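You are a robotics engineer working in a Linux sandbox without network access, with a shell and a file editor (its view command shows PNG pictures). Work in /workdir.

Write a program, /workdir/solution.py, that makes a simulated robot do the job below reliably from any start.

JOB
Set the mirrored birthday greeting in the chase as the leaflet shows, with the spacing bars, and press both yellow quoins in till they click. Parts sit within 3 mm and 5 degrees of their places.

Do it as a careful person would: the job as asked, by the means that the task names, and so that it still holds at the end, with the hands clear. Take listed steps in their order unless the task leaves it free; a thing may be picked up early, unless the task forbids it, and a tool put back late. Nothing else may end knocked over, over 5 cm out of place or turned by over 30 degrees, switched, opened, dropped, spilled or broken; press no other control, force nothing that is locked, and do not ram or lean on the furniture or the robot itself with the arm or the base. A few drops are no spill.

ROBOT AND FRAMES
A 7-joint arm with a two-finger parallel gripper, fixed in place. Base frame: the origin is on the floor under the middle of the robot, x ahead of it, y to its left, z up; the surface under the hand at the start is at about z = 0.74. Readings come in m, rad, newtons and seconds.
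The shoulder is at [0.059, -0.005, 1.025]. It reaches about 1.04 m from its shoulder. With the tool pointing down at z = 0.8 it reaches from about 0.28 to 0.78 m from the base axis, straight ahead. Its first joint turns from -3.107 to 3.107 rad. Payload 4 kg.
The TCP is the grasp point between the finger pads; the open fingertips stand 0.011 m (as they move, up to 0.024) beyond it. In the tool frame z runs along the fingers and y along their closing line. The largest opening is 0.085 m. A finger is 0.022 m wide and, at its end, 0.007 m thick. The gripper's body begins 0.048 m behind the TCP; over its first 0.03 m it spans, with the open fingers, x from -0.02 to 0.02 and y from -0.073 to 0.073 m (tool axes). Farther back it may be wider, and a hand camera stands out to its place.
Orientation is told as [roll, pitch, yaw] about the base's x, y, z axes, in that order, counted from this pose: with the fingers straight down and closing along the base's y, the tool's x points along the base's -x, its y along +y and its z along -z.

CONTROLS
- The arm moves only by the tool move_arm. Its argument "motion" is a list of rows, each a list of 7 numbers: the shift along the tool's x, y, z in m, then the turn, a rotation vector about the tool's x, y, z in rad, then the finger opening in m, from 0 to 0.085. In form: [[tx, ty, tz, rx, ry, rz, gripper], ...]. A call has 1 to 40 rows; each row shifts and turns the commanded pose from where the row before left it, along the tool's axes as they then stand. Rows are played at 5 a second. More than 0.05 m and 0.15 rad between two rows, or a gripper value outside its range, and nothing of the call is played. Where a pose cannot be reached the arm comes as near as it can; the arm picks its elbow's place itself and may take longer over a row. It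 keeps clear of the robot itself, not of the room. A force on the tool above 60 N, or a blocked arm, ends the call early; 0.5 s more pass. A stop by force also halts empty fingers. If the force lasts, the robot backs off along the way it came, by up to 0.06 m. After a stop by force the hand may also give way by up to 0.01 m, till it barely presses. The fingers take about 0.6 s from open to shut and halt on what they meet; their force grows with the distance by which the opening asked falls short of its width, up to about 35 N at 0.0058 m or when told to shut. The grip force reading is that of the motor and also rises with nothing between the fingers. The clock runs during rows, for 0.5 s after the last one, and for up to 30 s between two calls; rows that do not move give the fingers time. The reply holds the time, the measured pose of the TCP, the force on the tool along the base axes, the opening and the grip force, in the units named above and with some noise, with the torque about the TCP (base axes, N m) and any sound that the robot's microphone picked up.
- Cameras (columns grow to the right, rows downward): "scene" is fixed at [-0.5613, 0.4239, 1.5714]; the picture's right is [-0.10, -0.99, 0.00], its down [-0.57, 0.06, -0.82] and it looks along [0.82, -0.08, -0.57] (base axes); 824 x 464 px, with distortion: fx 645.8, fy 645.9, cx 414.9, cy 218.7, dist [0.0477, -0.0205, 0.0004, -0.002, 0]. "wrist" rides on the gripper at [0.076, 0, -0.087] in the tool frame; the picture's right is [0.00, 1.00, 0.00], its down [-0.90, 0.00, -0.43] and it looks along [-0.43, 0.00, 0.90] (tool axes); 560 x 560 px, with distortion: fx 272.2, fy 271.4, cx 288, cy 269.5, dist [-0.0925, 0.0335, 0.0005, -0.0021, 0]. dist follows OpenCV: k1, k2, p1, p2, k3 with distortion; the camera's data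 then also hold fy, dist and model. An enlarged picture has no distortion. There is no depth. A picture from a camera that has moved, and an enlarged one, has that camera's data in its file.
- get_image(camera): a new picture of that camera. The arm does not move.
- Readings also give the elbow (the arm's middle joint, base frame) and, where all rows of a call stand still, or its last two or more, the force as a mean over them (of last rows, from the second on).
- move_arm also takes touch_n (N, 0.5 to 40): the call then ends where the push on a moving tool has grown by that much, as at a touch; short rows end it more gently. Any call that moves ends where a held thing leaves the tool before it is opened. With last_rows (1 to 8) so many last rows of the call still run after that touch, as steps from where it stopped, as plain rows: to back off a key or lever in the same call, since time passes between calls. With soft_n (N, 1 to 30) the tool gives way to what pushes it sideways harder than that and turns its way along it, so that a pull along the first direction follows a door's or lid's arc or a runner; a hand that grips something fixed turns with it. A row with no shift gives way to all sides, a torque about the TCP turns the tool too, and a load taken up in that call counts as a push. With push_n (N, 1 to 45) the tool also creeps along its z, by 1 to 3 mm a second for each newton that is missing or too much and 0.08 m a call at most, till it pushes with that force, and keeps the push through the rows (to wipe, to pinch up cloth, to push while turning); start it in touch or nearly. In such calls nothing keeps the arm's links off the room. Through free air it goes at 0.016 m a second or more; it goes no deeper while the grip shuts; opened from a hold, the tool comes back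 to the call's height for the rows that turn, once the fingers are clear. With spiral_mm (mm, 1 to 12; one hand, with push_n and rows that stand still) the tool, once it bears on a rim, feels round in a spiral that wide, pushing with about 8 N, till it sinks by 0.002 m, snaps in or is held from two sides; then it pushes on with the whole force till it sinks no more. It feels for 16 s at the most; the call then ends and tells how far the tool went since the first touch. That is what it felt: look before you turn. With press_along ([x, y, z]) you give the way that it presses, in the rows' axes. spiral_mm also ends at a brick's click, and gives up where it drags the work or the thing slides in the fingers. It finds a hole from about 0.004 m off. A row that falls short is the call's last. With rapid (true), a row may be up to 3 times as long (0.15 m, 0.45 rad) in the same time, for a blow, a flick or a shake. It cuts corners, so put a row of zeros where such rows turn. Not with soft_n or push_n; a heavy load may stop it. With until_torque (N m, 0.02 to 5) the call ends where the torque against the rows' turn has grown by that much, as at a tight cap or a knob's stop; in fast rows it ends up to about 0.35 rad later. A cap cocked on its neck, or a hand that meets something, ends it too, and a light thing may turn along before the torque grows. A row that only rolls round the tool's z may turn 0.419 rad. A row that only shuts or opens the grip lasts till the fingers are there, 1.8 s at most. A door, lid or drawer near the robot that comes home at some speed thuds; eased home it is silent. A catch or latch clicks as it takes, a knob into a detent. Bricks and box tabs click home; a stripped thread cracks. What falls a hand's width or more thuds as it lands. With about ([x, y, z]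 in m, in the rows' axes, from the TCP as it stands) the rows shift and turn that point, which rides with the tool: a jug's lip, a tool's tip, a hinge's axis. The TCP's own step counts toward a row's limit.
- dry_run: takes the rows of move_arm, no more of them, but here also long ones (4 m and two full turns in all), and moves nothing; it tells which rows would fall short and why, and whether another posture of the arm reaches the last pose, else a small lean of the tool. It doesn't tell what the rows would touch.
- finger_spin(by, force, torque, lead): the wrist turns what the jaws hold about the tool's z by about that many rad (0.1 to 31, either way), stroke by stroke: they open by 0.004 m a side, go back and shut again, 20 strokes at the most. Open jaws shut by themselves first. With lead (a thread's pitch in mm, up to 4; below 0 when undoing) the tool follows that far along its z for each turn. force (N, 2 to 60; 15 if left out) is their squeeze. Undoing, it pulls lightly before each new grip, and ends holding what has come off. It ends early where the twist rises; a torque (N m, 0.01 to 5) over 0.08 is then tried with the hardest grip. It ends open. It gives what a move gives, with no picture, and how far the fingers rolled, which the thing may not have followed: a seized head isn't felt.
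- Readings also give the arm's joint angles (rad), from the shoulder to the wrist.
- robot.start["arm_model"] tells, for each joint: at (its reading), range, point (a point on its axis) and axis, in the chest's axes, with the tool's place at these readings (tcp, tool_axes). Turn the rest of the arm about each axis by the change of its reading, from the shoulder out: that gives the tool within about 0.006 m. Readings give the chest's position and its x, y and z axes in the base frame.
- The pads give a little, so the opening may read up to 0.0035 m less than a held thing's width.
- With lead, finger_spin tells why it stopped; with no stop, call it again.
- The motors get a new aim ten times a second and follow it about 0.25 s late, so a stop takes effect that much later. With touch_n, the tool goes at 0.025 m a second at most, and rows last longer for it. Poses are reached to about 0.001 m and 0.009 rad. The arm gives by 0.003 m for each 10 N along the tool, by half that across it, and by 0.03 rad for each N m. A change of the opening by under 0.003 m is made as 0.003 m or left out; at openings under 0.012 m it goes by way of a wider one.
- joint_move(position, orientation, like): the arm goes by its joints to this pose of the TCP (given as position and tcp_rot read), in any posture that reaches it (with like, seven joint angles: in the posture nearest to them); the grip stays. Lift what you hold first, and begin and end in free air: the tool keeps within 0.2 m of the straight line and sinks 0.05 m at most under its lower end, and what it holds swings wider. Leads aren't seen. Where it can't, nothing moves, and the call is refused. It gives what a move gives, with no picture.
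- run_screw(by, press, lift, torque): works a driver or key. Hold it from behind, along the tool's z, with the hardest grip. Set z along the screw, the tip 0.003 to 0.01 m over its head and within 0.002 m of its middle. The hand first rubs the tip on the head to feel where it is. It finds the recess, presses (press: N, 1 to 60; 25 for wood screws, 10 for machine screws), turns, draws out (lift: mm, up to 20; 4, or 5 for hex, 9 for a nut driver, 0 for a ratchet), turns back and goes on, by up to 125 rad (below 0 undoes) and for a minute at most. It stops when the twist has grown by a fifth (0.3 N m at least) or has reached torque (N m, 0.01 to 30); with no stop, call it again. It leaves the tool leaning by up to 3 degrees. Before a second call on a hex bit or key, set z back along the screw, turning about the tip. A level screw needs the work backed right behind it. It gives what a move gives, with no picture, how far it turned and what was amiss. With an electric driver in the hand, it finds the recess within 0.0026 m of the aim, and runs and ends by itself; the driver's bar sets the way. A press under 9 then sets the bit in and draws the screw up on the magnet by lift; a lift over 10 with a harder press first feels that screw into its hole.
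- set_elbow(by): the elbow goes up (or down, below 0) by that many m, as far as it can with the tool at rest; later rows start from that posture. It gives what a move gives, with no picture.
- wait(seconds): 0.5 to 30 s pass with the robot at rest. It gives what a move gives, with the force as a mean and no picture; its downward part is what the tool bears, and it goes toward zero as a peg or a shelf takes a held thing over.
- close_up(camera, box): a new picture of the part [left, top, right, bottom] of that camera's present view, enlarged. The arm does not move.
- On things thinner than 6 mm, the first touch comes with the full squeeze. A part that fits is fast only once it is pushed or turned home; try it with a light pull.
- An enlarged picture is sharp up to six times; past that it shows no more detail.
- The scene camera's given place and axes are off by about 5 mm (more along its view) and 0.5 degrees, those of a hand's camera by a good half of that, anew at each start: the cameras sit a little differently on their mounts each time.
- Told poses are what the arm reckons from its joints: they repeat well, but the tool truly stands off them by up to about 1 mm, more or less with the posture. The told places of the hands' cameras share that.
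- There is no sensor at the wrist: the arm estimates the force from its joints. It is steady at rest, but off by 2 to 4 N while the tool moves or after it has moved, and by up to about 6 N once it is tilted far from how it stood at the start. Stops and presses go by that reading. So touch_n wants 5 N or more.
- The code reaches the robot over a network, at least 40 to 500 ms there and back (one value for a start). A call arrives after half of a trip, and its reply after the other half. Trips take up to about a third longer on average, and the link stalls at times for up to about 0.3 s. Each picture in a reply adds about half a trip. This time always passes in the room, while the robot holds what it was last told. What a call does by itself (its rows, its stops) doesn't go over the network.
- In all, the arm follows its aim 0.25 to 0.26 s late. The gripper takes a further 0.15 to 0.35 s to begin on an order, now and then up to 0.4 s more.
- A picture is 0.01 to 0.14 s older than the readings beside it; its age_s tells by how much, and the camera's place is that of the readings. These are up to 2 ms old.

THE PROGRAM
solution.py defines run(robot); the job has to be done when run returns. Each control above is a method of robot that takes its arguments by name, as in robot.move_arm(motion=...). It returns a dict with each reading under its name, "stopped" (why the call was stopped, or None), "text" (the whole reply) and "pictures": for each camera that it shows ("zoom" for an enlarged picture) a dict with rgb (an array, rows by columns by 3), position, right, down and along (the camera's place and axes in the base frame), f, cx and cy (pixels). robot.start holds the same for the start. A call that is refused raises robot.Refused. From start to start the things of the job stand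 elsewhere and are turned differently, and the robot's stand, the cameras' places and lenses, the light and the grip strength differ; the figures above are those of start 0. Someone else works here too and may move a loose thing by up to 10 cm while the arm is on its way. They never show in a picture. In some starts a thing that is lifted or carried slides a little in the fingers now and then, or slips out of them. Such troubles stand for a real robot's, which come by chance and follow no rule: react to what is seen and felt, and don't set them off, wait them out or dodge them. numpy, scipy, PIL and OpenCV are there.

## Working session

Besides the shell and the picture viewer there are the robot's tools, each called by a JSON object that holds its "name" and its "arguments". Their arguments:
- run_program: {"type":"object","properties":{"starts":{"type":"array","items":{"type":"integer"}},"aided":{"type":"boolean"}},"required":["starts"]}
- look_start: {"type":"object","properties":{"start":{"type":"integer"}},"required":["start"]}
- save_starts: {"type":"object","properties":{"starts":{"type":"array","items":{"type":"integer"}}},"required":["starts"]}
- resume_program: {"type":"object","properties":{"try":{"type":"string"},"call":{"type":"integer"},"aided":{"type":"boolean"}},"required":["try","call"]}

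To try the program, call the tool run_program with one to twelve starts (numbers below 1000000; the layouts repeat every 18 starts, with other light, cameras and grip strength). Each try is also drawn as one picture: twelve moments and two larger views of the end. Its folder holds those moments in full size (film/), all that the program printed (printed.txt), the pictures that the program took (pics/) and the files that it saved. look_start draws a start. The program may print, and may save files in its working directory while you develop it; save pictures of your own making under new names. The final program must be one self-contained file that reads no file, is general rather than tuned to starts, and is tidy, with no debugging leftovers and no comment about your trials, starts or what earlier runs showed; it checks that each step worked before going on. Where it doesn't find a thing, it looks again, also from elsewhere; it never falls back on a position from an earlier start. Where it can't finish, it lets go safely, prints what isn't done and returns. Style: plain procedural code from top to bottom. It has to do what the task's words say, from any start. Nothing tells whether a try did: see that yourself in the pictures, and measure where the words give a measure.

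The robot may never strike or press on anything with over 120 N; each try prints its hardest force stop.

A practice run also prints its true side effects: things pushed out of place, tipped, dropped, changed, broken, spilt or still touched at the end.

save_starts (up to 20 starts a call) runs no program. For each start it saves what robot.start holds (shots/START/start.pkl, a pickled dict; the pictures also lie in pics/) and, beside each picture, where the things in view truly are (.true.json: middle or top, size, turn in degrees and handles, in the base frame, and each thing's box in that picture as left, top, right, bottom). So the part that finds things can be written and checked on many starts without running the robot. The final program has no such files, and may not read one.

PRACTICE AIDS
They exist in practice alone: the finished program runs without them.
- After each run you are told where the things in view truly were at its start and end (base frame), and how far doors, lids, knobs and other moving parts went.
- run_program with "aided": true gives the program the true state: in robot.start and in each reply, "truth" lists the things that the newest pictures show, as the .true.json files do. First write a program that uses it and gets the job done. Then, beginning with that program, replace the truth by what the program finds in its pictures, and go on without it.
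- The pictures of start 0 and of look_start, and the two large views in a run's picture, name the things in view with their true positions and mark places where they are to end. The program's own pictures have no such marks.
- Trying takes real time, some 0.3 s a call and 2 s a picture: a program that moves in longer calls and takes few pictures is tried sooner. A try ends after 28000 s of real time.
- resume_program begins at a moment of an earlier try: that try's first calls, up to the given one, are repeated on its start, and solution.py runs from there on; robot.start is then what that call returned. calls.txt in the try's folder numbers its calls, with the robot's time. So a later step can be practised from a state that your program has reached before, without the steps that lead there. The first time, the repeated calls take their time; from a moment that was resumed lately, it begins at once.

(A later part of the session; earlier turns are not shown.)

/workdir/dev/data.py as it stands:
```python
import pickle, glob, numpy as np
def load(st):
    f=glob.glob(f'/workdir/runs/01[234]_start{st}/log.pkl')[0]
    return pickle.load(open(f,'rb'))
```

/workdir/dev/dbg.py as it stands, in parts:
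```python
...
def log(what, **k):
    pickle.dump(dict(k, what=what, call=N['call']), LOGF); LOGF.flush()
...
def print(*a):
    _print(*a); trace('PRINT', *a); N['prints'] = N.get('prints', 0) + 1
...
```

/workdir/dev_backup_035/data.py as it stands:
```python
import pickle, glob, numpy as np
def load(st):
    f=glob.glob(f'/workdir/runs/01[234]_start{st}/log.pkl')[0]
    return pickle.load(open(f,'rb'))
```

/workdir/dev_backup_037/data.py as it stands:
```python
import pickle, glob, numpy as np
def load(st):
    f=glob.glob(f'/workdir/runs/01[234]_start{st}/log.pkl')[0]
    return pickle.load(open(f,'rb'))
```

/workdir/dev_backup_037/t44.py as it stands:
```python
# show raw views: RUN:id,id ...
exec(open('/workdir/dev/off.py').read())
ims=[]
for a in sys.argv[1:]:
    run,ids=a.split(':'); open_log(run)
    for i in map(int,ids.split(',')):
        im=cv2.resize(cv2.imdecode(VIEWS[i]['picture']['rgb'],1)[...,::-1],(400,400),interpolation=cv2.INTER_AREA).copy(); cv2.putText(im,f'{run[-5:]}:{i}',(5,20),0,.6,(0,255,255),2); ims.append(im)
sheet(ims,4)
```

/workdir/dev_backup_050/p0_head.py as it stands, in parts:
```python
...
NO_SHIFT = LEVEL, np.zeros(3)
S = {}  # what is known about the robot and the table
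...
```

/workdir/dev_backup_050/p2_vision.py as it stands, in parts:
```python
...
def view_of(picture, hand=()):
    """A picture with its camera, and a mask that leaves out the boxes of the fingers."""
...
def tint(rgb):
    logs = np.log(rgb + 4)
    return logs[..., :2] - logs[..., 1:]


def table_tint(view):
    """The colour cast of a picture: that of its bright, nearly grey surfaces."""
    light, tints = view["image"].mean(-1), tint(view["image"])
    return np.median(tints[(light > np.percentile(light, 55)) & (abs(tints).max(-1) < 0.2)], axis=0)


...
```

{"name": "run_program", "arguments": {"starts": [30020,30021,30022,30023,30024,30025,30026,30027,30028,30029], "aided": true}}

```text
start 30020: the program ran to its end; ended at 2245 s after 1041 calls; force stops 0; side effects: none; picture: runs/051_start30020/film.png
truly, at the start (base frame, m): steel chase middle [0.441, 0.418, 0.75], turned -124.0 degrees; star block middle [0.55, 0.15, 0.761], turned -44.0 degrees; letter h block middle [0.249, 0.647, 0.761], turned 132.0 degrees; letter a block middle [0.196, 0.621, 0.761], turned 37.0 degrees; letter p block middle [0.294, 0.694, 0.761], turned -55.0 degrees; letter p block middle [0.546, 0.081, 0.757], turned 171.0 degrees; letter y block middle [0.356, 0.576, 0.761], turned -142.0 degrees; star block middle [0.275, 0.501, 0.761], turned -2.0 degrees; letter b block middle [0.073, 0.584, 0.761], turned 65.0 degrees; letter i block middle [0.207, 0.667, 0.761], turned -112.0 degrees; letter r block middle [0.704, 0.118, 0.761], turned 11.0 degrees; letter t block middle [0.168, 0.572, 0.761], turned 169.0 degrees; letter h block middle [0.227, 0.705, 0.761], turned -43.0 degrees; letter d block middle [0.508, 0.192, 0.761], turned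 -51.0 degrees; letter a block middle [0.206, 0.486, 0.761], turned -1.0 degrees; letter y block middle [0.262, 0.567, 0.761], turned -48.0 degrees
truly, at the end (base frame, m): steel chase middle [0.441, 0.418, 0.75], turned -124.0 degrees; star block middle [0.426, 0.327, 0.758], turned -124.0 degrees; letter h block middle [0.442, 0.349, 0.758], turned -124.0 degrees; letter a block middle [0.456, 0.37, 0.758], turned -124.0 degrees; letter p block middle [0.47, 0.39, 0.758], turned -124.0 degrees; letter p block middle [0.482, 0.407, 0.758], turned -124.0 degrees; letter y block middle [0.472, 0.479, 0.758], turned -124.0 degrees; star block middle [0.511, 0.45, 0.758], turned -124.0 degrees; letter b block middle [0.385, 0.351, 0.758], turned -124.0 degrees; letter i block middle [0.394, 0.365, 0.758], turned -124.0 degrees; letter r block middle [0.404, 0.379, 0.758], turned -124.0 degrees; letter t block middle [0.416, 0.397, 0.758], turned -124.0 degrees; letter h block middle [0.429, 0.415, 0.758], turned -124.0 degrees; letter d block middle [0.442, 0.435, 0.758], turned -124.0 degrees; letter a block middle [0.457, 0.457, 0.758], turned -124.0 degrees; letter y block middle [0.495, 0.427, 0.758], turned -124.0 degrees
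The letter A slipped out of the fingers.
The brown bar slipped out of the fingers.
The brown bar slipped out of the fingers.
The letter I slipped out of the fingers.
The letter I slipped out of the fingers.
The red bar slipped out of the fingers.
The quoin slipped out of the fingers.
The quoin slipped out of the fingers.
The quoin slipped out of the fingers.
The forme is set and both quoins have clicked.
steps 58 calls 1041 views 280 cpu 167

start 30021: the program ran to its end; ended at 2624 s after 1038 calls; force stops 0; side effects: none; picture: runs/051_start30021/film.png
truly, at the start (base frame, m): steel chase middle [0.52, -0.032, 0.75], turned 131.0 degrees; star block middle [0.38, -0.272, 0.761], turned -5.0 degrees; letter h block middle [0.492, 0.284, 0.761], turned -96.0 degrees; letter a block middle [0.353, 0.305, 0.752], turned 179.0 degrees; letter p block middle [0.59, 0.297, 0.761], turned -167.0 degrees; letter p block middle [0.416, -0.473, 0.752], turned 173.0 degrees; letter y block middle [0.53, 0.377, 0.761], turned -100.0 degrees; star block middle [0.533, 0.139, 0.761], turned -76.0 degrees; letter b block middle [0.605, 0.24, 0.761], turned -2.0 degrees; letter i block middle [0.493, 0.236, 0.761], turned 67.0 degrees; letter r block middle [0.45, -0.352, 0.761], turned 11.0 degrees; letter t block middle [0.552, 0.231, 0.761], turned -68.0 degrees; letter h block middle [0.61, 0.393, 0.757], turned -162.0 degrees; letter d block middle [0.433, -0.229, 0.761], turned -3.0 degrees; letter a block middle [0.382, 0.176, 0.761], turned 85.0 degrees; letter y block middle [0.433, 0.392, 0.756], turned 93.0 degrees
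truly, at the end (base frame, m): steel chase middle [0.52, -0.032, 0.75], turned 131.0 degrees; star block middle [0.435, 0.005, 0.758], turned 131.0 degrees; letter h block middle [0.453, -0.016, 0.758], turned 131.0 degrees; letter a block middle [0.554, -0.057, 0.758], turned 131.0 degrees; letter p block middle [0.485, -0.053, 0.758], turned 131.0 degrees; letter p block middle [0.499, -0.068, 0.758], turned 131.0 degrees; letter y block middle [0.515, -0.086, 0.758], turned 131.0 degrees; star block middle [0.533, -0.107, 0.758], turned 131.0 degrees; letter b block middle [0.469, 0.04, 0.758], turned 131.0 degrees; letter i block middle [0.48, 0.027, 0.758], turned -49.0 degrees; letter r block middle [0.491, 0.014, 0.758], turned 131.0 degrees; letter t block middle [0.505, -0.003, 0.758], turned 131.0 degrees; letter h block middle [0.521, -0.019, 0.758], turned 131.0 degrees; letter d block middle [0.536, -0.038, 0.758], turned 131.0 degrees; letter a block middle [0.47, -0.035, 0.758], turned 131.0 degrees; letter y block middle [0.579, -0.032, 0.772], turned 87.0 degrees
The letter P slipped out of the fingers.
The brown bar slipped out of the fingers.
The letter Y slipped out of the fingers.
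Not done: letter Y, red bar, silver bar, quoin, quoin.
steps 39 calls 1038 views 366 cpu 165

start 30022: the program ran to its end; ended at 2258 s after 992 calls; force stops 0; side effects: none; picture: runs/051_start30022/film.png
truly, at the start (base frame, m): steel chase middle [0.495, 0.323, 0.75], turned 58.0 degrees; star block middle [0.679, -0.128, 0.752], turned 2.0 degrees; letter h block middle [0.255, 0.598, 0.761], turned 127.0 degrees; letter a block middle [0.148, 0.491, 0.761], turned -43.0 degrees; letter p block middle [0.334, 0.514, 0.761], turned -37.0 degrees; letter p block middle [0.579, 0.008, 0.761], turned 124.0 degrees; letter y block middle [0.088, 0.476, 0.757], turned 135.0 degrees; star block middle [0.33, 0.419, 0.761], turned -41.0 degrees; letter b block middle [0.376, 0.482, 0.761], turned 12.0 degrees; letter i block middle [0.296, 0.552, 0.761], turned -146.0 degrees; letter r block middle [0.517, -0.013, 0.752], turned -78.0 degrees; letter t block middle [0.17, 0.354, 0.752], turned 174.0 degrees; letter h block middle [0.395, 0.566, 0.752], turned -154.0 degrees; letter d block middle [0.466, 0.063, 0.752], turned 139.0 degrees; letter a block middle [0.267, 0.34, 0.761], turned -74.0 degrees; letter y block middle [0.272, 0.455, 0.761], turned -15.0 degrees
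truly, at the end (base frame, m): steel chase middle [0.495, 0.323, 0.75], turned 58.0 degrees; star block middle [0.505, 0.415, 0.758], turned 58.0 degrees; letter h block middle [0.491, 0.392, 0.758], turned 58.0 degrees; letter a block middle [0.477, 0.37, 0.758], turned 58.0 degrees; letter p block middle [0.465, 0.35, 0.758], turned 58.0 degrees; letter p block middle [0.454, 0.332, 0.758], turned 58.0 degrees; letter y block middle [0.441, 0.312, 0.758], turned 58.0 degrees; star block middle [0.427, 0.288, 0.758], turned 58.0 degrees; letter b block middle [0.548, 0.393, 0.758], turned 58.0 degrees; letter i block middle [0.539, 0.379, 0.758], turned -122.0 degrees; letter r block middle [0.53, 0.364, 0.758], turned 58.0 degrees; letter t block middle [0.518, 0.346, 0.758], turned 58.0 degrees; letter h block middle [0.507, 0.327, 0.758], turned 58.0 degrees; letter d block middle [0.494, 0.306, 0.758], turned 58.0 degrees; letter a block middle [0.48, 0.284, 0.758], turned 58.0 degrees; letter y block middle [0.466, 0.261, 0.758], turned 58.0 degrees
The grip on the star block missed.
The star block slipped out of the fingers.
The letter P slipped out of the fingers.
The brown bar slipped out of the fingers.
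The silver bar slipped out of the fingers.
The silver bar slipped out of the fingers.
The forme is set and both quoins have clicked.
steps 53 calls 992 views 271 cpu 162

start 30023: the program ran to its end; ended at 2293 s after 1072 calls; force stops 0; side effects: none; picture: runs/051_start30023/film.png
truly, at the start (base frame, m): steel chase middle [0.5, 0.346, 0.75], turned -45.0 degrees; star block middle [0.596, -0.019, 0.752], turned -6.0 degrees; letter h block middle [0.281, 0.522, 0.761], turned -13.0 degrees; letter a block middle [0.199, 0.417, 0.752], turned -107.0 degrees; letter p block middle [0.38, 0.639, 0.75], turned 59.0 degrees; letter p block middle [0.696, 0.054, 0.761], turned 18.0 degrees; letter y block middle [0.156, 0.513, 0.761], turned -83.0 degrees; star block middle [0.337, 0.412, 0.761], turned 82.0 degrees; letter b block middle [0.436, 0.591, 0.751], turned -79.0 degrees; letter i block middle [0.203, 0.542, 0.761], turned 91.0 degrees; letter r block middle [0.624, 0.098, 0.761], turned -46.0 degrees; letter t block middle [0.247, 0.482, 0.761], turned -150.0 degrees; letter h block middle [0.301, 0.687, 0.761], turned -139.0 degrees; letter d block middle [0.606, 0.211, 0.758], turned -10.0 degrees; letter a block middle [0.477, 0.528, 0.758], turned -25.0 degrees; letter y block middle [0.313, 0.341, 0.758], turned 2.0 degrees
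truly, at the end (base frame, m): steel chase middle [0.5, 0.346, 0.75], turned -45.0 degrees; star block middle [0.482, 0.42, 0.758], turned -45.0 degrees; letter h block middle [0.568, 0.334, 0.758], turned -45.0 degrees; letter a block middle [0.55, 0.352, 0.758], turned -45.0 degrees; letter p block middle [0.519, 0.384, 0.758], turned -45.0 degrees; letter p block middle [0.533, 0.369, 0.758], turned -45.0 degrees; letter y block middle [0.447, 0.388, 0.758], turned -45.0 degrees; star block middle [0.587, 0.315, 0.758], turned -45.0 degrees; letter b block middle [0.556, 0.278, 0.758], turned -45.0 degrees; letter i block middle [0.544, 0.29, 0.758], turned 135.0 degrees; letter r block middle [0.532, 0.303, 0.758], turned -45.0 degrees; letter t block middle [0.517, 0.318, 0.758], turned -45.0 degrees; letter h block middle [0.501, 0.333, 0.758], turned -45.0 degrees; letter d block middle [0.484, 0.351, 0.758], turned -45.0 degrees; letter a block middle [0.465, 0.369, 0.758], turned -45.0 degrees; letter y block middle [0.502, 0.401, 0.758], turned -45.0 degrees
The grip on the letter H missed.
The letter B slipped out of the fingers.
The letter P slipped out of the fingers.
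The letter Y slipped out of the fingers.
The letter H slipped out of the fingers.
The letter H slipped out of the fingers.
The forme is set and both quoins have clicked.
steps 56 calls 1072 views 306 cpu 160

start 30024: the program ran to its end; ended at 3341 s after 1336 calls; force stops 0; side effects: none; picture: runs/051_start30024/film.png
truly, at the start (base frame, m): steel chase middle [0.548, 0.291, 0.75], turned -151.0 degrees; star block middle [0.733, -0.144, 0.752], turned 148.0 degrees; letter h block middle [0.305, 0.55, 0.761], turned -32.0 degrees; letter a block middle [0.257, 0.374, 0.757], turned 6.0 degrees; letter p block middle [0.217, 0.527, 0.761], turned 13.0 degrees; letter p block middle [0.616, 0.016, 0.757], turned -176.0 degrees; letter y block middle [0.346, 0.439, 0.761], turned 148.0 degrees; star block middle [0.435, 0.407, 0.761], turned -79.0 degrees; letter b block middle [0.414, 0.486, 0.761], turned -25.0 degrees; letter i block middle [0.185, 0.426, 0.746], turned 41.0 degrees; letter r block middle [0.775, -0.07, 0.758], turned 3.0 degrees; letter t block middle [0.292, 0.46, 0.761], turned -66.0 degrees; letter h block middle [0.366, 0.62, 0.761], turned 60.0 degrees; letter d block middle [0.825, 0.005, 0.761], turned 51.0 degrees; letter a block middle [0.4, 0.54, 0.761], turned 140.0 degrees; letter y block middle [0.499, 0.509, 0.757], turned 175.0 degrees
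truly, at the end (base frame, m): steel chase middle [0.457, 0.28, 0.75], turned -151.0 degrees; star block middle [0.534, 0.278, 0.758], turned -151.0 degrees; letter h block middle [0.427, 0.218, 0.758], turned -151.0 degrees; letter a block middle [0.489, 0.307, 0.758], turned -151.0 degrees; letter p block middle [0.471, 0.242, 0.758], turned -151.0 degrees; letter p block middle [0.489, 0.252, 0.758], turned -151.0 degrees; letter y block middle [0.512, 0.32, 0.758], turned -151.0 degrees; star block middle [0.404, 0.204, 0.758], turned -151.0 degrees; letter b block middle [0.377, 0.244, 0.758], turned -151.0 degrees; letter i block middle [0.392, 0.252, 0.758], turned -151.0 degrees; letter r block middle [0.407, 0.261, 0.758], turned -151.0 degrees; letter t block middle [0.426, 0.272, 0.758], turned -151.0 degrees; letter h block middle [0.445, 0.282, 0.758], turned -151.0 degrees; letter d block middle [0.466, 0.295, 0.758], turned -151.0 degrees; letter a block middle [0.45, 0.23, 0.758], turned -151.0 degrees; letter y block middle [0.509, 0.264, 0.758], turned -151.0 degrees
The letter I slipped out of the fingers.
The letter I slipped out of the fingers.
The brown bar slipped out of the fingers.
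The brown bar slipped out of the fingers.
The brown bar slipped out of the fingers.
The grip on the brown bar missed.
The letter R slipped out of the fingers.
The letter T slipped out of the fingers.
The quoin slipped out of the fingers.
The quoin slipped out of the fingers.
The quoin slipped out of the fingers.
The quoin slipped out of the fingers.
The quoin slipped out of the fingers.
The forme is set and both quoins have clicked.
steps 64 calls 1336 views 395 cpu 274

start 30025: the program ran to its end; ended at 105 s after 46 calls; force stops 0; side effects: none; picture: runs/051_start30025/film.png
truly, at the start (base frame, m): steel chase middle [0.483, -0.178, 0.75], turned 165.0 degrees; star block middle [0.273, -0.6, 0.752], turned -49.0 degrees; letter h block middle [0.292, 0.126, 0.756], turned -119.0 degrees; letter a block middle [0.434, 0.133, 0.761], turned -151.0 degrees; letter p block middle [0.459, 0.242, 0.758], turned -39.0 degrees; letter p block middle [0.283, -0.482, 0.752], turned 37.0 degrees; letter y block middle [0.529, 0.123, 0.761], turned 9.0 degrees; star block middle [0.488, 0.004, 0.761], turned -42.0 degrees; letter b block middle [0.528, 0.052, 0.761], turned 84.0 degrees; letter i block middle [0.344, 0.102, 0.761], turned -13.0 degrees; letter r block middle [0.382, -0.554, 0.761], turned -6.0 degrees; letter t block middle [0.351, 0.188, 0.761], turned 28.0 degrees; letter h block middle [0.547, 0.2, 0.761], turned -66.0 degrees; letter d block middle [0.349, -0.309, 0.752], turned -78.0 degrees; letter a block middle [0.35, 0.021, 0.761], turned -91.0 degrees; letter y block middle [0.407, 0.03, 0.761], turned 71.0 degrees
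truly, at the end (base frame, m): steel chase middle [0.483, -0.178, 0.75], turned 165.0 degrees; star block middle [0.273, -0.6, 0.752], turned -49.0 degrees; letter h block middle [0.292, 0.126, 0.756], turned -119.0 degrees; letter a block middle [0.434, 0.133, 0.761], turned -151.0 degrees; letter p block middle [0.459, 0.242, 0.758], turned -39.0 degrees; letter p block middle [0.283, -0.482, 0.752], turned 37.0 degrees; letter y block middle [0.529, 0.123, 0.761], turned 9.0 degrees; star block middle [0.488, 0.004, 0.761], turned -42.0 degrees; letter b block middle [0.528, 0.052, 0.761], turned 84.0 degrees; letter i block middle [0.344, 0.102, 0.761], turned -13.0 degrees; letter r block middle [0.382, -0.554, 0.761], turned -6.0 degrees; letter t block middle [0.351, 0.188, 0.761], turned 28.0 degrees; letter h block middle [0.547, 0.2, 0.761], turned -66.0 degrees; letter d block middle [0.349, -0.309, 0.752], turned -78.0 degrees; letter a block middle [0.35, 0.021, 0.761], turned -91.0 degrees; letter y block middle [0.407, 0.03, 0.761], turned 71.0 degrees
Not done: the chase and the mats were not found, so nothing is set.
steps 0 calls 46 views 19 cpu 3

start 30026: the program ran to its end; ended at 2370 s after 1074 calls; force stops 0; side effects: none; picture: runs/051_start30026/film.png
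truly, at the start (base frame, m): steel chase middle [0.434, 0.418, 0.75], turned 26.0 degrees; star block middle [0.666, 0.051, 0.761], turned -32.0 degrees; letter h block middle [0.137, 0.479, 0.752], turned 155.0 degrees; letter a block middle [0.112, 0.598, 0.761], turned -43.0 degrees; letter p block middle [0.393, 0.592, 0.761], turned -176.0 degrees; letter p block middle [0.623, 0.151, 0.761], turned -161.0 degrees; letter y block middle [0.233, 0.444, 0.761], turned 172.0 degrees; star block middle [0.206, 0.525, 0.761], turned -141.0 degrees; letter b block middle [0.312, 0.586, 0.761], turned -120.0 degrees; letter i block middle [0.27, 0.628, 0.761], turned -65.0 degrees; letter r block middle [0.525, 0.06, 0.752], turned -90.0 degrees; letter t block middle [0.222, 0.571, 0.761], turned 59.0 degrees; letter h block middle [0.334, 0.691, 0.752], turned -126.0 degrees; letter d block middle [0.538, 0.206, 0.761], turned -138.0 degrees; letter a block middle [0.158, 0.686, 0.761], turned 100.0 degrees; letter y block middle [0.211, 0.76, 0.758], turned 35.0 degrees
truly, at the end (base frame, m): steel chase middle [0.434, 0.418, 0.75], turned 26.0 degrees; star block middle [0.358, 0.425, 0.758], turned 26.0 degrees; letter h block middle [0.468, 0.478, 0.758], turned 26.0 degrees; letter a block middle [0.401, 0.392, 0.758], turned 26.0 degrees; letter p block middle [0.405, 0.447, 0.758], turned 26.0 degrees; letter p block middle [0.423, 0.457, 0.758], turned 26.0 degrees; letter y block middle [0.383, 0.437, 0.758], turned 26.0 degrees; star block middle [0.492, 0.49, 0.758], turned 26.0 degrees; letter b block middle [0.517, 0.449, 0.758], turned 26.0 degrees; letter i block middle [0.502, 0.441, 0.758], turned 26.0 degrees; letter r block middle [0.486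, 0.434, 0.758], turned 26.0 degrees; letter t block middle [0.466, 0.424, 0.758], turned 26.0 degrees; letter h block middle [0.447, 0.415, 0.758], turned 26.0 degrees; letter d block middle [0.425, 0.404, 0.758], turned 26.0 degrees; letter a block middle [0.445, 0.467, 0.758], turned 26.0 degrees; letter y block middle [0.377, 0.381, 0.758], turned 26.0 degrees
The letter H slipped out of the fingers.
The brown bar slipped out of the fingers.
The brown bar slipped out of the fingers.
The letter D slipped out of the fingers.
The silver bar slipped out of the fingers.
The silver bar slipped out of the fingers.
The quoin slipped out of the fingers.
The quoin slipped out of the fingers.
The quoin slipped out of the fingers.
The forme is set and both quoins have clicked.
steps 57 calls 1074 views 306 cpu 245

start 30027: the program ran to its end; ended at 1828 s after 848 calls; force stops 0; side effects: none; picture: runs/051_start30027/film.png
truly, at the start (base frame, m): steel chase middle [0.425, 0.381, 0.75], turned 34.0 degrees; star block middle [0.502, 0.018, 0.752], turned -26.0 degrees; letter h block middle [0.158, 0.572, 0.761], turned -48.0 degrees; letter a block middle [0.098, 0.585, 0.761], turned 29.0 degrees; letter p block middle [0.136, 0.449, 0.761], turned -145.0 degrees; letter p block middle [0.539, -0.015, 0.752], turned -56.0 degrees; letter y block middle [0.261, 0.573, 0.761], turned 28.0 degrees; star block middle [0.286, 0.633, 0.757], turned 19.0 degrees; letter b block middle [0.321, 0.528, 0.761], turned 158.0 degrees; letter i block middle [0.086, 0.489, 0.761], turned 15.0 degrees; letter r block middle [0.602, 0.002, 0.761], turned 46.0 degrees; letter t block middle [0.129, 0.528, 0.761], turned -148.0 degrees; letter h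 block middle [0.133, 0.677, 0.761], turned -11.0 degrees; letter d block middle [0.461, 0.163, 0.761], turned 51.0 degrees; letter a block middle [0.186, 0.477, 0.761], turned -180.0 degrees; letter y block middle [0.217, 0.647, 0.761], turned -39.0 degrees
truly, at the end (base frame, m): steel chase middle [0.425, 0.381, 0.75], turned 34.0 degrees; star block middle [0.348, 0.377, 0.758], turned 34.0 degrees; letter h block middle [0.437, 0.38, 0.758], turned 34.0 degrees; letter a block middle [0.428, 0.432, 0.758], turned 34.0 degrees; letter p block middle [0.408, 0.418, 0.758], turned 34.0 degrees; letter p block middle [0.391, 0.406, 0.758], turned 34.0 degrees; letter y block middle [0.371, 0.393, 0.758], turned 34.0 degrees; star block middle [0.471, 0.461, 0.758], turned 34.0 degrees; letter b block middle [0.502, 0.424, 0.758], turned 34.0 degrees; letter i block middle [0.488, 0.414, 0.758], turned 34.0 degrees; letter r block middle [0.473, 0.404, 0.758], turned 34.0 degrees; letter t block middle [0.455, 0.392, 0.758], turned 34.0 degrees; letter h block middle [0.449, 0.446, 0.758], turned 34.0 degrees; letter d block middle [0.417, 0.366, 0.758], turned 34.0 degrees; letter a block middle [0.396, 0.351, 0.758], turned 34.0 degrees; letter y block middle [0.374, 0.336, 0.758], turned 34.0 degrees
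The letter H slipped out of the fingers.
The quoin slipped out of the fingers.
The quoin slipped out of the fingers.
The quoin slipped out of the fingers.
The forme is set and both quoins have clicked.
steps 52 calls 848 views 227 cpu 124

start 30028: the program ran to its end; ended at 2867 s after 1302 calls; force stops 0; side effects: none; picture: runs/051_start30028/film.png
truly, at the start (base frame, m): steel chase middle [0.571, 0.286, 0.75], turned -135.0 degrees; star block middle [0.738, 0.068, 0.761], turned -9.0 degrees; letter h block middle [0.319, 0.509, 0.761], turned -52.0 degrees; letter a block middle [0.326, 0.597, 0.761], turned -49.0 degrees; letter p block middle [0.381, 0.411, 0.761], turned -112.0 degrees; letter p block middle [0.661, 0.059, 0.761], turned -58.0 degrees; letter y block middle [0.285, 0.397, 0.761], turned -80.0 degrees; star block middle [0.459, 0.436, 0.761], turned 165.0 degrees; letter b block middle [0.347, 0.363, 0.761], turned -164.0 degrees; letter i block middle [0.224, 0.497, 0.761], turned -76.0 degrees; letter r block middle [0.681, 0.01, 0.761], turned 135.0 degrees; letter t block middle [0.262, 0.456, 0.761], turned -41.0 degrees; letter h block middle [0.371, 0.641, 0.758], turned 170.0 degrees; letter d block middle [0.604, 0.101, 0.761], turned 117.0 degrees; letter a block middle [0.18, 0.524, 0.758], turned -109.0 degrees; letter y block middle [0.47, 0.535, 0.758], turned 127.0 degrees
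truly, at the end (base frame, m): steel chase middle [0.571, 0.286, 0.75], turned -135.0 degrees; star block middle [0.646, 0.304, 0.758], turned -135.0 degrees; letter h block middle [0.56, 0.218, 0.758], turned -135.0 degrees; letter a block middle [0.594, 0.321, 0.758], turned -135.0 degrees; letter p block middle [0.609, 0.268, 0.758], turned -135.0 degrees; letter p block middle [0.595, 0.253, 0.758], turned -135.0 degrees; letter y block middle [0.626, 0.284, 0.758], turned -135.0 degrees; star block middle [0.541, 0.199, 0.758], turned -135.0 degrees; letter b block middle [0.504, 0.23, 0.758], turned -135.0 degrees; letter i block middle [0.516, 0.242, 0.758], turned -135.0 degrees; letter r block middle [0.528, 0.254, 0.758], turned -135.0 degrees; letter t block middle [0.543, 0.269, 0.758], turned -135.0 degrees; letter h block middle [0.559, 0.285, 0.758], turned -135.0 degrees; letter d block middle [0.576, 0.302, 0.758], turned -135.0 degrees; letter a block middle [0.578, 0.236, 0.758], turned -135.0 degrees; letter y block middle [0.613, 0.339, 0.758], turned -135.0 degrees
The letter A slipped out of the fingers.
The brown bar slipped out of the fingers.
The brown bar slipped out of the fingers.
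The grip on the brown bar missed.
The letter B slipped out of the fingers.
The letter A slipped out of the fingers.
The red bar slipped out of the fingers.
The red bar slipped out of the fingers.
The silver bar slipped out of the fingers.
The forme is set and both quoins have clicked.
steps 74 calls 1302 views 358 cpu 247

start 30029: the program ran to its end; ended at 2479 s after 1172 calls; force stops 0; side effects: tf a3 on the floor; picture: runs/051_start30029/film.png
truly, at the start (base frame, m): steel chase middle [0.571, 0.383, 0.75], turned -46.0 degrees; star block middle [0.619, 0.077, 0.756], turned -144.0 degrees; letter h block middle [0.285, 0.569, 0.761], turned 55.0 degrees; letter a block middle [0.216, 0.464, 0.752], turned -139.0 degrees; letter p block middle [0.176, 0.542, 0.761], turned 106.0 degrees; letter p block middle [0.694, 0.105, 0.761], turned 131.0 degrees; letter y block middle [0.409, 0.565, 0.761], turned 104.0 degrees; star block middle [0.438, 0.485, 0.761], turned 173.0 degrees; letter b block middle [0.472, 0.565, 0.761], turned -32.0 degrees; letter i block middle [0.303, 0.49, 0.761], turned 28.0 degrees; letter r block middle [0.834, 0.042, 0.755], turned 175.0 degrees; letter t block middle [0.261, 0.513, 0.761], turned -35.0 degrees; letter h block middle [0.292, 0.683, 0.761], turned -63.0 degrees; letter d block middle [0.603, 0.166, 0.761], turned 171.0 degrees; letter a block middle [0.256, 0.642, 0.761], turned -140.0 degrees; letter y block middle [0.35, 0.51, 0.761], turned 64.0 degrees
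truly, at the end (base frame, m): steel chase middle [0.571, 0.383, 0.75], turned -46.0 degrees; star block middle [0.554, 0.458, 0.758], turned -46.0 degrees; letter h block middle [0.639, 0.37, 0.758], turned -46.0 degrees; letter p block middle [0.59, 0.421, 0.758], turned -46.0 degrees; letter p block middle [0.604, 0.406, 0.758], turned -46.0 degrees; letter y block middle [0.409, 0.565, 0.761], turned 104.0 degrees; star block middle [0.657, 0.351, 0.758], turned -46.0 degrees; letter b block middle [0.625, 0.314, 0.758], turned -46.0 degrees; letter i block middle [0.613, 0.327, 0.758], turned -46.0 degrees; letter r block middle [0.601, 0.339, 0.758], turned -46.0 degrees; letter t block middle [0.586, 0.354, 0.758], turned -46.0 degrees; letter h block middle [0.571, 0.371, 0.758], turned -46.0 degrees; letter d block middle [0.554, 0.388, 0.758], turned -46.0 degrees; letter a block middle [0.621, 0.389, 0.758], turned -46.0 degrees; letter y block middle [0.574, 0.438, 0.758], turned -46.0 degrees; brown spacing bar middle [0.588, 0.388, 0.753], turned -46.0 degrees
The letter A slipped out of the fingers.
The letter Y slipped out of the fingers.
The star block slipped out of the fingers.
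The brown bar slipped out of the fingers.
The brown bar slipped out of the fingers.
Not done: letter A, letter Y, red bar, silver bar, quoin, quoin.
steps 45 calls 1172 views 411 cpu 173
```

```bash
cd /workdir/dev; cat p5_look.py; cut -c1-200 ../runs/051_start30025/trace.txt | head -60; python3 t44.py 051_start30025:0,1,2,3,4,5,6,7
```

```text
# ---------------------------------------------------------------- looking round

def snap(points):
    """An enlarged picture from the hand's camera that frames the points."""
    lens = S["lens"]
    local = (np.array(points) - S["tool"][1]) @ S["tool"][0] - CAMERA_AT
    matrix = np.array([[lens["f"], 0, lens["cx"]], [0, lens["f"], lens["cy"]], [0, 0, 1]])
    pixels = cv2.projectPoints(local @ CAMERA_AXES, np.zeros(3), np.zeros(3), matrix, lens.get("dist"))[0][:, 0]
    size = min(lens["rgb"].shape[:2])
    pixels = np.clip(pixels, 0, size)
    half = max(size / 12, np.ptp(pixels, axis=0).max() / 2)
    middle = np.clip((pixels.min(0) + pixels.max(0)) / 2, half, size - half)
    reply = S["robot"].close_up(camera="wrist", box=[int(round(edge)) for edge in (*middle - half, *middle + half)])
    opening = (S["held"] or S["reply"])["width"]
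    return view_of(reply["pictures"]["zoom"], finger_boxes(S["tool"], opening))


def viewpoint(target, distance, heading, side, ahead=0.12, lean=0.0):
    """A pose of the tool whose camera has the target in view, from one side; it leans as far as reach asks for."""
    axis = np.cross(outward(target), UP)
    for more in sorted(np.arange(-0.5, 0.85, 0.1), key=abs):
        for flip in (1, -1):
            R = tool_axes(heading + np.pi * (flip < 0), (lean + more) * axis)
            pose = R, target - R @ (distance * np.array([-ahead, flip * side, 1]) + CAMERA_AT)
            if is_passable(pose, 0.01) and lifted(pose)[1][2] < pose[1][2] + 0.01:
                return lifted(pose)
    return None


def look(target, span, distance, stations):
    """Pictures of a square round the target, one from each station: the heading and offsets of a viewpoint."""
    views, S["opening"] = [], OPEN
    for station in stations:
        pose = viewpoint(target, distance, *station)
        if pose and travel(pose, rest=2):
            views.append(snap([target + sign * axis * span / 2 for axis in pose[0].T[:2] for sign in (-1, 1)]))
    return views


def pair(heading, side):
    return [(heading, -side), (heading, side)]


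def sweep(angles, reach, lean):
    """Wide pictures of the table at some bearings from the robot."""
    views = []
    for angle in angles:
        target = SHOULDER * X + reach * about_z(angle)[:, 0] + S["table"] * UP
        views += look(target, 1.2, 0.48, [(angle + np.pi, 0.0, 0.0, lean)])
    return views


def overview(reach):
    """Finds the mats, the floor and the leaflet.  Gives the pictures of the table, or none if they show no mat."""
    views = sweep(np.linspace(-1.0, 1.45, 8), reach, 0.4)
    if not views:
        return []
    S["white"] = np.median([table_tint(view) for view in views], axis=0)
    mats = find_mats(views, 0.4 * X + 0.1 * Y, 1.9)
    if not mats:
        return []
    S["mats"], S["floor"] = mats, find_floor(views, 0.4 * X + 0.1 * Y, 1.9)
    beyond = sweep(bearing(between_mats()) + np.linspace(0.45, -0.45, 4), 0.88, 0.8)
    S["tall"] = find_leaflet(views + beyond) or S["tall"]
    return views


def between_mats():
    return np.mean([mat[1] for mat in S["mats"]], axis=0)


def beside(pose):
    """A pose of the chase and others beside it, since a fit can take one edge of a wall for the other."""
    return [shifted(pose, pose[0] @ shift) for shift in level_shifts(0.007, 0.014)]


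def find_chase(views, middle, span):
    """Rough poses that the chase may have in a square, the likeliest first."""
    maps = [colour_map(view, "grey", []) for view in views]
    poses = [fit("chase", pose, views, (8, 6, *WIDE), LYING)
             for pose in level_poses("chase", views, maps, middle, span, [S["table"]])]
    merits = np.array([agreement("chase", pose, views, []) for pose in poses])
    return [poses[index] for index in np.argsort(-merits) if merits[index] > max(0.04, 0.4 * merits.max())]


def feel_level(point, opening):
    """The height at which the fingertips meet something on their way down to 6 mm under a point."""
    touching = tool_axes(work_heading()), point + fingertip(opening) * UP
    if not reach_down(shifted(touching, 0.01 * UP), opening):
        return np.inf
    move(shifted(touching, -6 * MM * UP), MM, touch_n=6)
    felt = S["tool"][1][2] - fingertip(S["reply"]["width"])
    rise()
    return felt


def gauge(rough):
    """Measures the empty chase, sets the camera's mounting right by it, and takes the height of the table by touch."""
    middle, base = rough[1], bearing(rough[1])
    views = look(middle, 0.28, 0.27, pair(base - 1.2, 0.4) + [(base + np.pi, 0.0, 0.12, 0.5)] + pair(base + 1.2, 0.4))
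    if len(views) < 3:
        return False
    for start, spin in product(beside(rough), (0, np.pi)):
        S["chase"] = calibrate((start[0] @ about_z(spin), start[1]), NO_SHIFT, views, ROUGH, UPRIGHT)
        if match("chase", S["chase"], views) > CHASE_FITS:
            break
    else:
        return False
    for spin in (np.pi, 0):
        views += look(S["chase"][1], 0.26, 0.17, pair(work_heading() + spin, 0.3))
    seen = calibrate(S["chase"], S["mount"], views, NEAR, UPRIGHT)
    floor = seen[1] + (FLOOR - WALL / 2) * UP
    felt = feel_level(floor, 0.03)
    S["table"] = (felt if abs(felt - floor[2]) < 2 * MM else floor[2]) - FLOOR
    S["chase"] = calibrate(laid_flat("chase", seen, S["table"]), S["mount"], views, NEAR, LYING)
    S["mats"] = [(R, centre * [1, 1, 0] + (S["table"] + MAT / 2) * UP, half) for R, centre, half in S["mats"]]
    return match("chase", S["chase"], views) > CHASE_FITS


def work_heading():
    """The heading of the tool along the rows that suits the arm and keeps the camera off the leaflet."""
    R, centre = S["chase"]
    options = []
    for heading in np.arctan2(R[1, 0], R[0, 0]) + np.array([0, np.pi]):
        poses = [(tool_axes(heading), centre + R @ [*corner, 0.025]) for corner in oblong(-0.09, 0.09, -0.05, 0.05)]
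        costs = [awkwardness(pose) if is_passable(pose, 0.008) else 2 for pose in poses]
        options.append((sum(costs), heading))
    return min(options)[1]
       1 join 0 t 8.1 p [ 286.8 -353.1 1125. ] F [-0.1, -0.8, -2.0] w 0.0853 j [0.15 0.04]  
       2 move 8 t 10.7 p [ 274.8 -334.6 1072.9] F [0.0, 0.1, -0.8] w 0.0853 j [ 0.13 -0.  ]  
       4 move 10 t 14.3 p [ 375.4 -239.9 1071.7] F [0.8, 1.2, -1.4] w 0.0853 j [-0.03  0.02]  
       6 move 10 t 17.8 p [ 438.2 -117.1 1071.2] F [1.1, 0.8, -2.4] w 0.0853 j [-0.2   0.02]  
       8 move 10 t 21.4 p [ 455.5   20.  1071.7] F [1.5, -1.2, -1.6] w 0.0853 j [-0.35  0.05]  
       10 move 10 t 24.9 p [ 425.   155.1 1071.5] F [0.9, 0.3, -2.5] w 0.0853 j [-0.51  0.06]  
       12 move 10 t 28.4 p [ 350.1  270.4 1072.1] F [1.3, 0.8, -3.5] w 0.0853 j [-0.77  0.09]  
       14 move 10 t 31.9 p [ 239.4  354.1 1072.6] F [0.4, -0.7, -2.5] w 0.0853 j [-0.93  0.12]  
       16 move 10 t 35.5 p [ 107.6  393.9 1072.4] F [1.4, -0.2, -2.0] w 0.0853 j [-1.11  0.19]  
       18 move 40 t 46.1 p [ 395.  -215.4 1074.3] F [-0.4, -1.4, -2.3] w 0.0853 j [ 0.19 -2.76]  
       19 move 9 t 51.5 p [ 408.3 -263.6 1131.3] F [0.9, 0.3, -3.1] w 0.0853 j [ 1.96 -2.47]  
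       20 set_ 0 t 54.0 p [ 408.5 -263.6 1131. ] F [-0.4, 1.5, -1.7] w 0.0853 j [ 1.95 -2.98]  
       22 move 10 t 57.5 p [ 476.4 -129.3 1132.4] F [-1.2, -0.2, -2.1] w 0.0853 j [ 1.88 -2.72]  
       24 move 10 t 61.0 p [ 495.9   22.1 1131.5] F [2.7, 0.1, -0.7] w 0.0853 j [ 1.88 -2.65]  
       25 set_ 0 t 62.6 p [ 496.1   22.1 1131.5] F [1.6, 0.5, -3.6] w 0.0853 j [ 1.84 -2.83]  
       27 move 10 t 66.1 p [ 462.7  169.6 1131.9] F [2.0, 0.2, -1.1] w 0.0853 j [ 1.85 -2.7 ]  
       28 set_ 0 t 67.9 p [ 462.8  169.7 1131.8] F [0.5, 0.9, -3.1] w 0.0853 j [ 1.87 -2.96]  
       30 move 10 t 71.4 p [ 380.   297.8 1132. ] F [2.0, 0.0, -3.2] w 0.0853 j [ 1.85 -2.76]  
       32 move 10 t 75.0 p [ 258.   389.6 1131.2] F [0.7, -0.5, -1.2] w 0.0853 j [ 1.83 -2.79]  
       34 move 10 t 78.5 p [ 112.6  433.  1130.8] F [0.9, -1.0, -0.8] w 0.0853 j [ 1.85 -2.85]  
       36 move 35 t 81.6 p [ 113.2  435.8 1118.8] F [1.7, -0.8, -2.5] w 0.0853 j [ 1.5  -2.85]  
       37 move 27 t 88.2 p [ 516.3 -140.5 1069. ] F [-1.3, 1.9, -3.0] w 0.0853 j [ 2.57 -0.04]  
       39 move 11 t 91.9 p [ 535.5   23.7 1072.4] F [1.0, 1.2, -1.9] w 0.0853 j [ 2.38 -0.08]  
       41 move 11 t 95.6 p [ 497.7  185.7 1072.8] F [-0.8, -1.0, -2.5] w 0.0853 j [ 2.2  -0.13]  
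       43 move 11 t 99.3 p [ 407.9  325.  1072.5] F [0.5, -0.4, -1.3] w 0.0853 j [ 1.95 -0.26]  
       45 move 11 t 102.8 p [ 282.5  417.3 1073.9] F [0.2, -1.8, -1.9] w 0.0853 j [ 1.6  -0.54]  
       46 move 11 t 104.4 p [ 280.3  418.4 1073.9] F [1.0, -0.3, -1.8] w 0.0853 j [ 1.6  -0.54]  
PRINT Not done: the chase and the mats were not found, so nothing is set.
PRINT steps 0 calls 46 views 19 cpu 3
```

View /workdir/v/a.png

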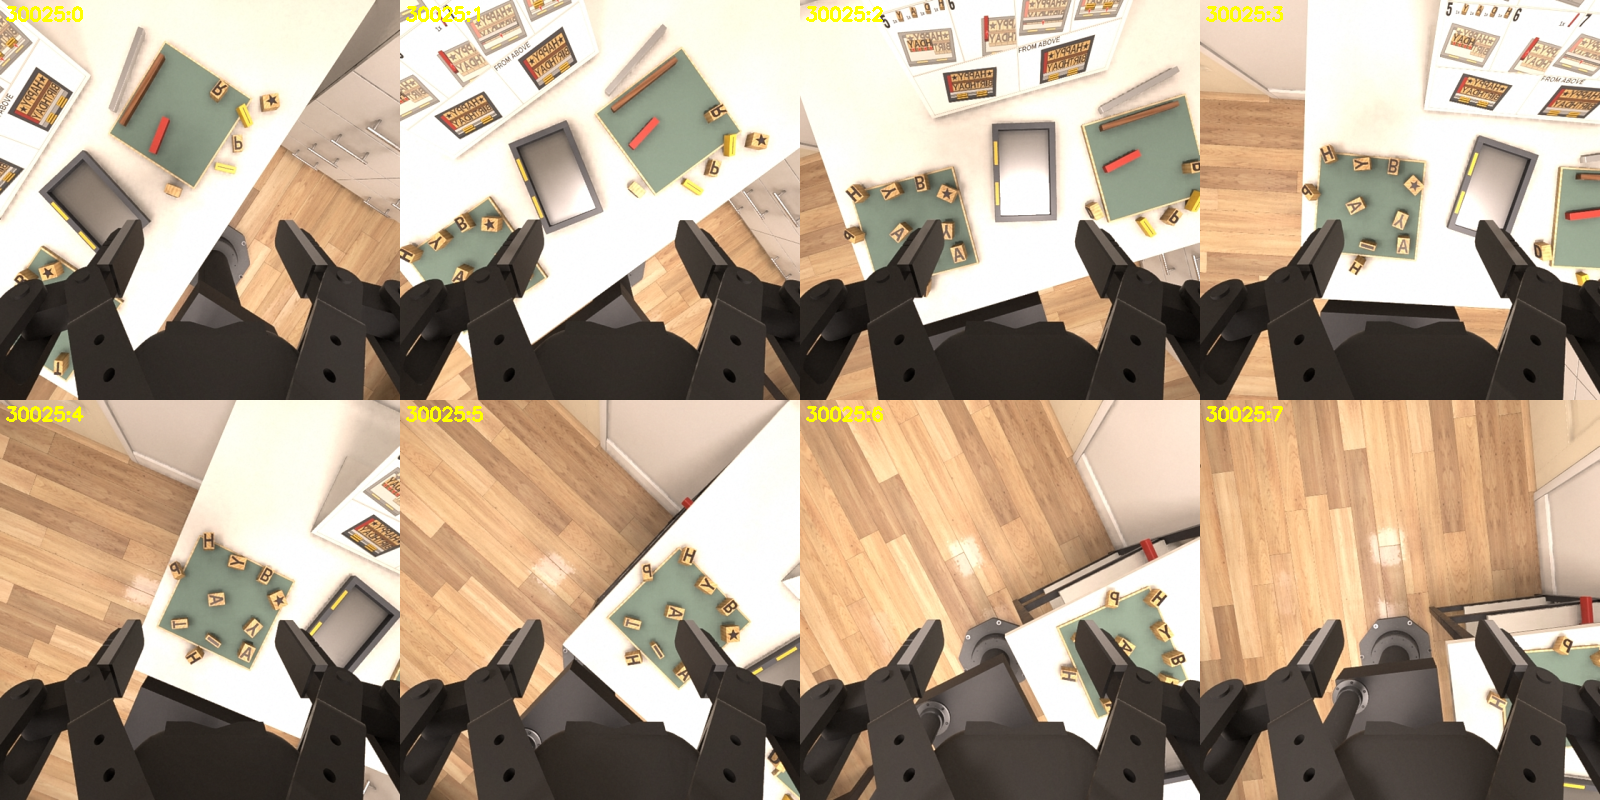

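```bash
cd /workdir/dev; cat > t62.py <<'EOF'
exec(open('/workdir/dev/off.py').read())
def first_views(run,n=8):
    f=open(run,'rb'); V=[]; S['mount']=NO_SHIFT
    while len(V)<n:
        try: e=pickle.load(f)
        except Exception: break
        if e['what']=='view': V.append(view_of(dict(e['picture'],rgb=cv2.imdecode(e['picture']['rgb'],1)),e['hand']))
    return V
def tint2(views):
    px=np.concatenate([v['image'][::3,::3].reshape(-1,3) for v in views]); px=px[px.max(-1)<248]
    light,t=px.mean(-1),tint(px)
    return np.median(t[(light>np.percentile(light,55))&(abs(t).max(-1)<0.2)],axis=0)
if __name__=='__main__':
  for run in sorted(sum([glob.glob(f'/workdir/runs/{a}*/log.pkl') for a in sys.argv[1:]],[])):
    V=first_views(run); S['table']=0.74
    if len(V)<8: continue
    w=np.median([table_tint(v) for v in V],axis=0); w2=tint2(V)
    px=np.concatenate([v['image'][::3,::3].reshape(-1,3) for v in V]); t=tint(px); sat=(px.max(-1)>250).mean()
    g=(t[:,0]-w2[0]<-0.1)&(px.mean(-1)>50)&(t[:,1]-w2[1]>-0.08); dark=(px.mean(-1)<60)&(px.mean(-1)>15)
    print(run.split('/')[-2][-6:],f'sat {sat:.2f} white',w*100,'unsat',w2*100,'mat',np.median(t[g],axis=0)*100,'hand',np.median(t[dark],axis=0)*100)
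EOF
python3 t62.py 051 042 035 034 033 | cut -c1-150
```

```text
art137 sat 0.00 white [3.57 7.24] unsat [3.6  7.26] mat [-14.44  10.98] hand [4.82 8.5 ]
art138 sat 0.00 white [2.68 9.45] unsat [2.64 9.45] mat [-15.12  13.96] hand [ 3.84 11.51]
art140 sat 0.00 white [1.8  6.44] unsat [1.82 6.43] mat [-15.9   10.43] hand [2.49 7.33]
art141 sat 0.00 white [7.04 7.18] unsat [7.1  7.23] mat [-10.91  11.2 ] hand [9.32 9.19]
art146 sat 0.00 white [5.21 6.12] unsat [5.18 6.11] mat [-12.79  10.12] hand [6.88 7.12]
art147 sat 0.00 white [5.57 5.8 ] unsat [5.57 5.84] mat [-12.12   9.79] hand [7.23 6.34]
art148 sat 0.00 white [5.84 9.43] unsat [5.91 9.45] mat [-12.02  13.68] hand [ 7.69 11.52]
art150 sat 0.00 white [2.45 4.23] unsat [2.35 4.12] mat [-15.31   7.84] hand [4.03 5.21]
art152 sat 0.00 white [4.32 6.76] unsat [4.34 6.77] mat [-13.18  10.73] hand [5.76 7.71]
art161 sat 0.00 white [3.94 9.63] unsat [3.93 9.61] mat [-14.12  13.89] hand [ 5.17 11.49]
art167 sat 0.00 white [1.96 4.09] unsat [1.96 4.1 ] mat [-16.37   7.65] hand [2.67 4.27]
art171 sat 0.00 white [-2.34  2.95] unsat [-2.36  2.96] mat [-20.82   6.62] hand [-3.07  2.89]
t10007 sat 0.00 white [5.1  7.47] unsat [5.1  7.47] mat [-13.11  11.29] hand [6.64 8.62]
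rt1008 sat 0.00 white [1.92 4.76] unsat [1.91 4.76] mat [-16.34   8.57] hand [2.75 5.76]
t11003 sat 0.00 white [1.62 4.26] unsat [1.61 4.29] mat [-16.61   7.86] hand [2.36 4.68]
t12011 sat 0.00 white [6.28 8.89] unsat [6.3  8.94] mat [-12.38  13.06] hand [ 8.49 12.52]
rt2017 sat 0.00 white [1.21 5.39] unsat [1.15 5.35] mat [-17.14   9.23] hand [2.14 6.74]
rt3007 sat 0.00 white [4.67 9.26] unsat [4.69 9.31] mat [-13.07  13.14] hand [ 6.34 11.55]
rt4003 sat 0.00 white [4.5  7.36] unsat [4.47 7.37] mat [-13.05  11.21] hand [6.43 9.08]
rt5020 sat 0.00 white [3.54 6.18] unsat [3.56 6.17] mat [-14.39   9.99] hand [4.81 7.14]
rt6007 sat 0.00 white [6.94 8.02] unsat [6.95 8.02] mat [-10.68  11.94] hand [8.97 9.42]
rt7018 sat 0.00 white [4.11 6.62] unsat [4.13 6.62] mat [-13.75  10.35] hand [5.17 7.55]
rt8006 sat 0.00 white [5.16 8.95] unsat [5.15 8.94] mat [-12.22  13.17] hand [ 6.81 10.69]
rt9016 sat 0.00 white [5.3  6.39] unsat [5.29 6.36] mat [-12.62  10.05] hand [6.87 7.32]
t30009 sat 0.00 white [3.7  8.28] unsat [3.66 8.26] mat [-14.05  12.15] hand [4.83 9.72]
t30010 sat 0.00 white [ 5.22 12.11] unsat [ 5.25 12.11] mat [-12.89  16.36] hand [ 6.84 15.25]
t30011 sat 0.02 white [5.1  6.58] unsat [5.18 6.63] mat [-12.67  10.47] hand [6.67 7.46]
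t30012 sat 0.00 white [11.07  9.59] unsat [11.11  9.65] mat [-5.99 13.54] hand [14.04 11.52]
t30013 sat 0.00 white [4.26 3.78] unsat [4.26 3.8 ] mat [-13.42   7.38] hand [5.95 4.6 ]
t30015 sat 0.00 white [0.61 1.62] unsat [0.59 1.63] mat [-17.45   4.99] hand [0.88 1.2 ]
t30016 sat 0.00 white [4.8  8.16] unsat [4.84 8.21] mat [-13.07  12.12] hand [5.6  9.26]
t30017 sat 0.00 white [1.46 7.2 ] unsat [1.49 7.2 ] mat [-17.08  10.98] hand [1.88 8.26]
t30018 sat 0.00 white [1.37 5.54] unsat [1.36 5.54] mat [-16.73   9.31] hand [1.83 6.24]
t30019 sat 0.00 white [7.9  6.85] unsat [7.86 6.87] mat [-9.86 10.6 ] hand [10.    7.62]
t30020 sat 0.00 white [2.12 4.34] unsat [2.12 4.33] mat [-15.44   8.08] hand [2.94 4.59]
t30021 sat 0.00 white [3.6  1.55] unsat [3.64 1.6 ] mat [-14.3    4.82] hand [4.82 1.53]
t30022 sat 0.00 white [4.16 1.47] unsat [4.16 1.5 ] mat [-13.98   4.9 ] hand [5.17 0.84]
t30023 sat 0.02 white [1.68 4.11] unsat [1.7  4.16] mat [-16.21   7.98] hand [2.74 4.53]
t30024 sat 0.00 white [6.39 7.67] unsat [6.42 7.64] mat [-11.58  11.42] hand [8.42 9.18]
t30025 sat 0.29 white [0.09 6.2 ] unsat [10.58 10.65] mat [-0.06  8.56] hand [12.48 11.6 ]
t30026 sat 0.00 white [1.25 5.04] unsat [1.25 5.02] mat [-16.7    8.77] hand [1.66 5.4 ]
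t30027 sat 0.00 white [4.66 9.2 ] unsat [4.69 9.21] mat [-12.86  13.42] hand [ 5.88 10.59]
t30028 sat 0.00 white [3.9  4.61] unsat [3.94 4.64] mat [-14.     8.17] hand [5.06 4.95]
t30029 sat 0.00 white [2.36 6.13] unsat [2.39 6.14] mat [-15.71   9.83] hand [3.   6.88]
```

{"name": "save_starts", "arguments": {"starts": [30025,31000,31001,31002,31003,31004,31005,31006,31007,31008,31009,31010,31011,31012,31013,31014,31015,31016,31017,31018]}}

```text
shots/30025: start.pkl, pics/000_scene.true.json, pics/000_wrist.true.json
shots/31000: start.pkl, pics/000_scene.true.json, pics/000_wrist.true.json
shots/31001: start.pkl, pics/000_scene.true.json, pics/000_wrist.true.json
shots/31002: start.pkl, pics/000_scene.true.json, pics/000_wrist.true.json
shots/31003: start.pkl, pics/000_scene.true.json, pics/000_wrist.true.json
shots/31004: start.pkl, pics/000_scene.true.json, pics/000_wrist.true.json
shots/31005: start.pkl, pics/000_scene.true.json, pics/000_wrist.true.json
shots/31006: start.pkl, pics/000_scene.true.json, pics/000_wrist.true.json
shots/31007: start.pkl, pics/000_scene.true.json, pics/000_wrist.true.json
shots/31008: start.pkl, pics/000_scene.true.json, pics/000_wrist.true.json
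shots/31009: start.pkl, pics/000_scene.true.json, pics/000_wrist.true.json
shots/31010: start.pkl, pics/000_scene.true.json, pics/000_wrist.true.json
shots/31011: start.pkl, pics/000_scene.true.json, pics/000_wrist.true.json
shots/31012: start.pkl, pics/000_scene.true.json, pics/000_wrist.true.json
shots/31013: start.pkl, pics/000_scene.true.json, pics/000_wrist.true.json
shots/31014: start.pkl, pics/000_scene.true.json, pics/000_wrist.true.json
shots/31015: start.pkl, pics/000_scene.true.json, pics/000_wrist.true.json
shots/31016: start.pkl, pics/000_scene.true.json, pics/000_wrist.true.json
shots/31017: start.pkl, pics/000_scene.true.json, pics/000_wrist.true.json
shots/31018: start.pkl, pics/000_scene.true.json, pics/000_wrist.true.json
```

```bash
cd /workdir; ls shots | wc -l; ls shots | tr '\n' ' '; ls shots/30025 shots/30025/pics
```

```text
38
0 1 10 11 12 13 14 15 16 17 2 3 30025 31000 31001 31002 31003 31004 31005 31006 31007 31008 31009 31010 31011 31012 31013 31014 31015 31016 31017 31018 4 5 6 7 8 9 shots/30025:
pics
start.pkl

shots/30025/pics:
000_scene.json
000_scene.png
000_scene.true.json
000_wrist.json
000_wrist.png
000_wrist.true.json
```

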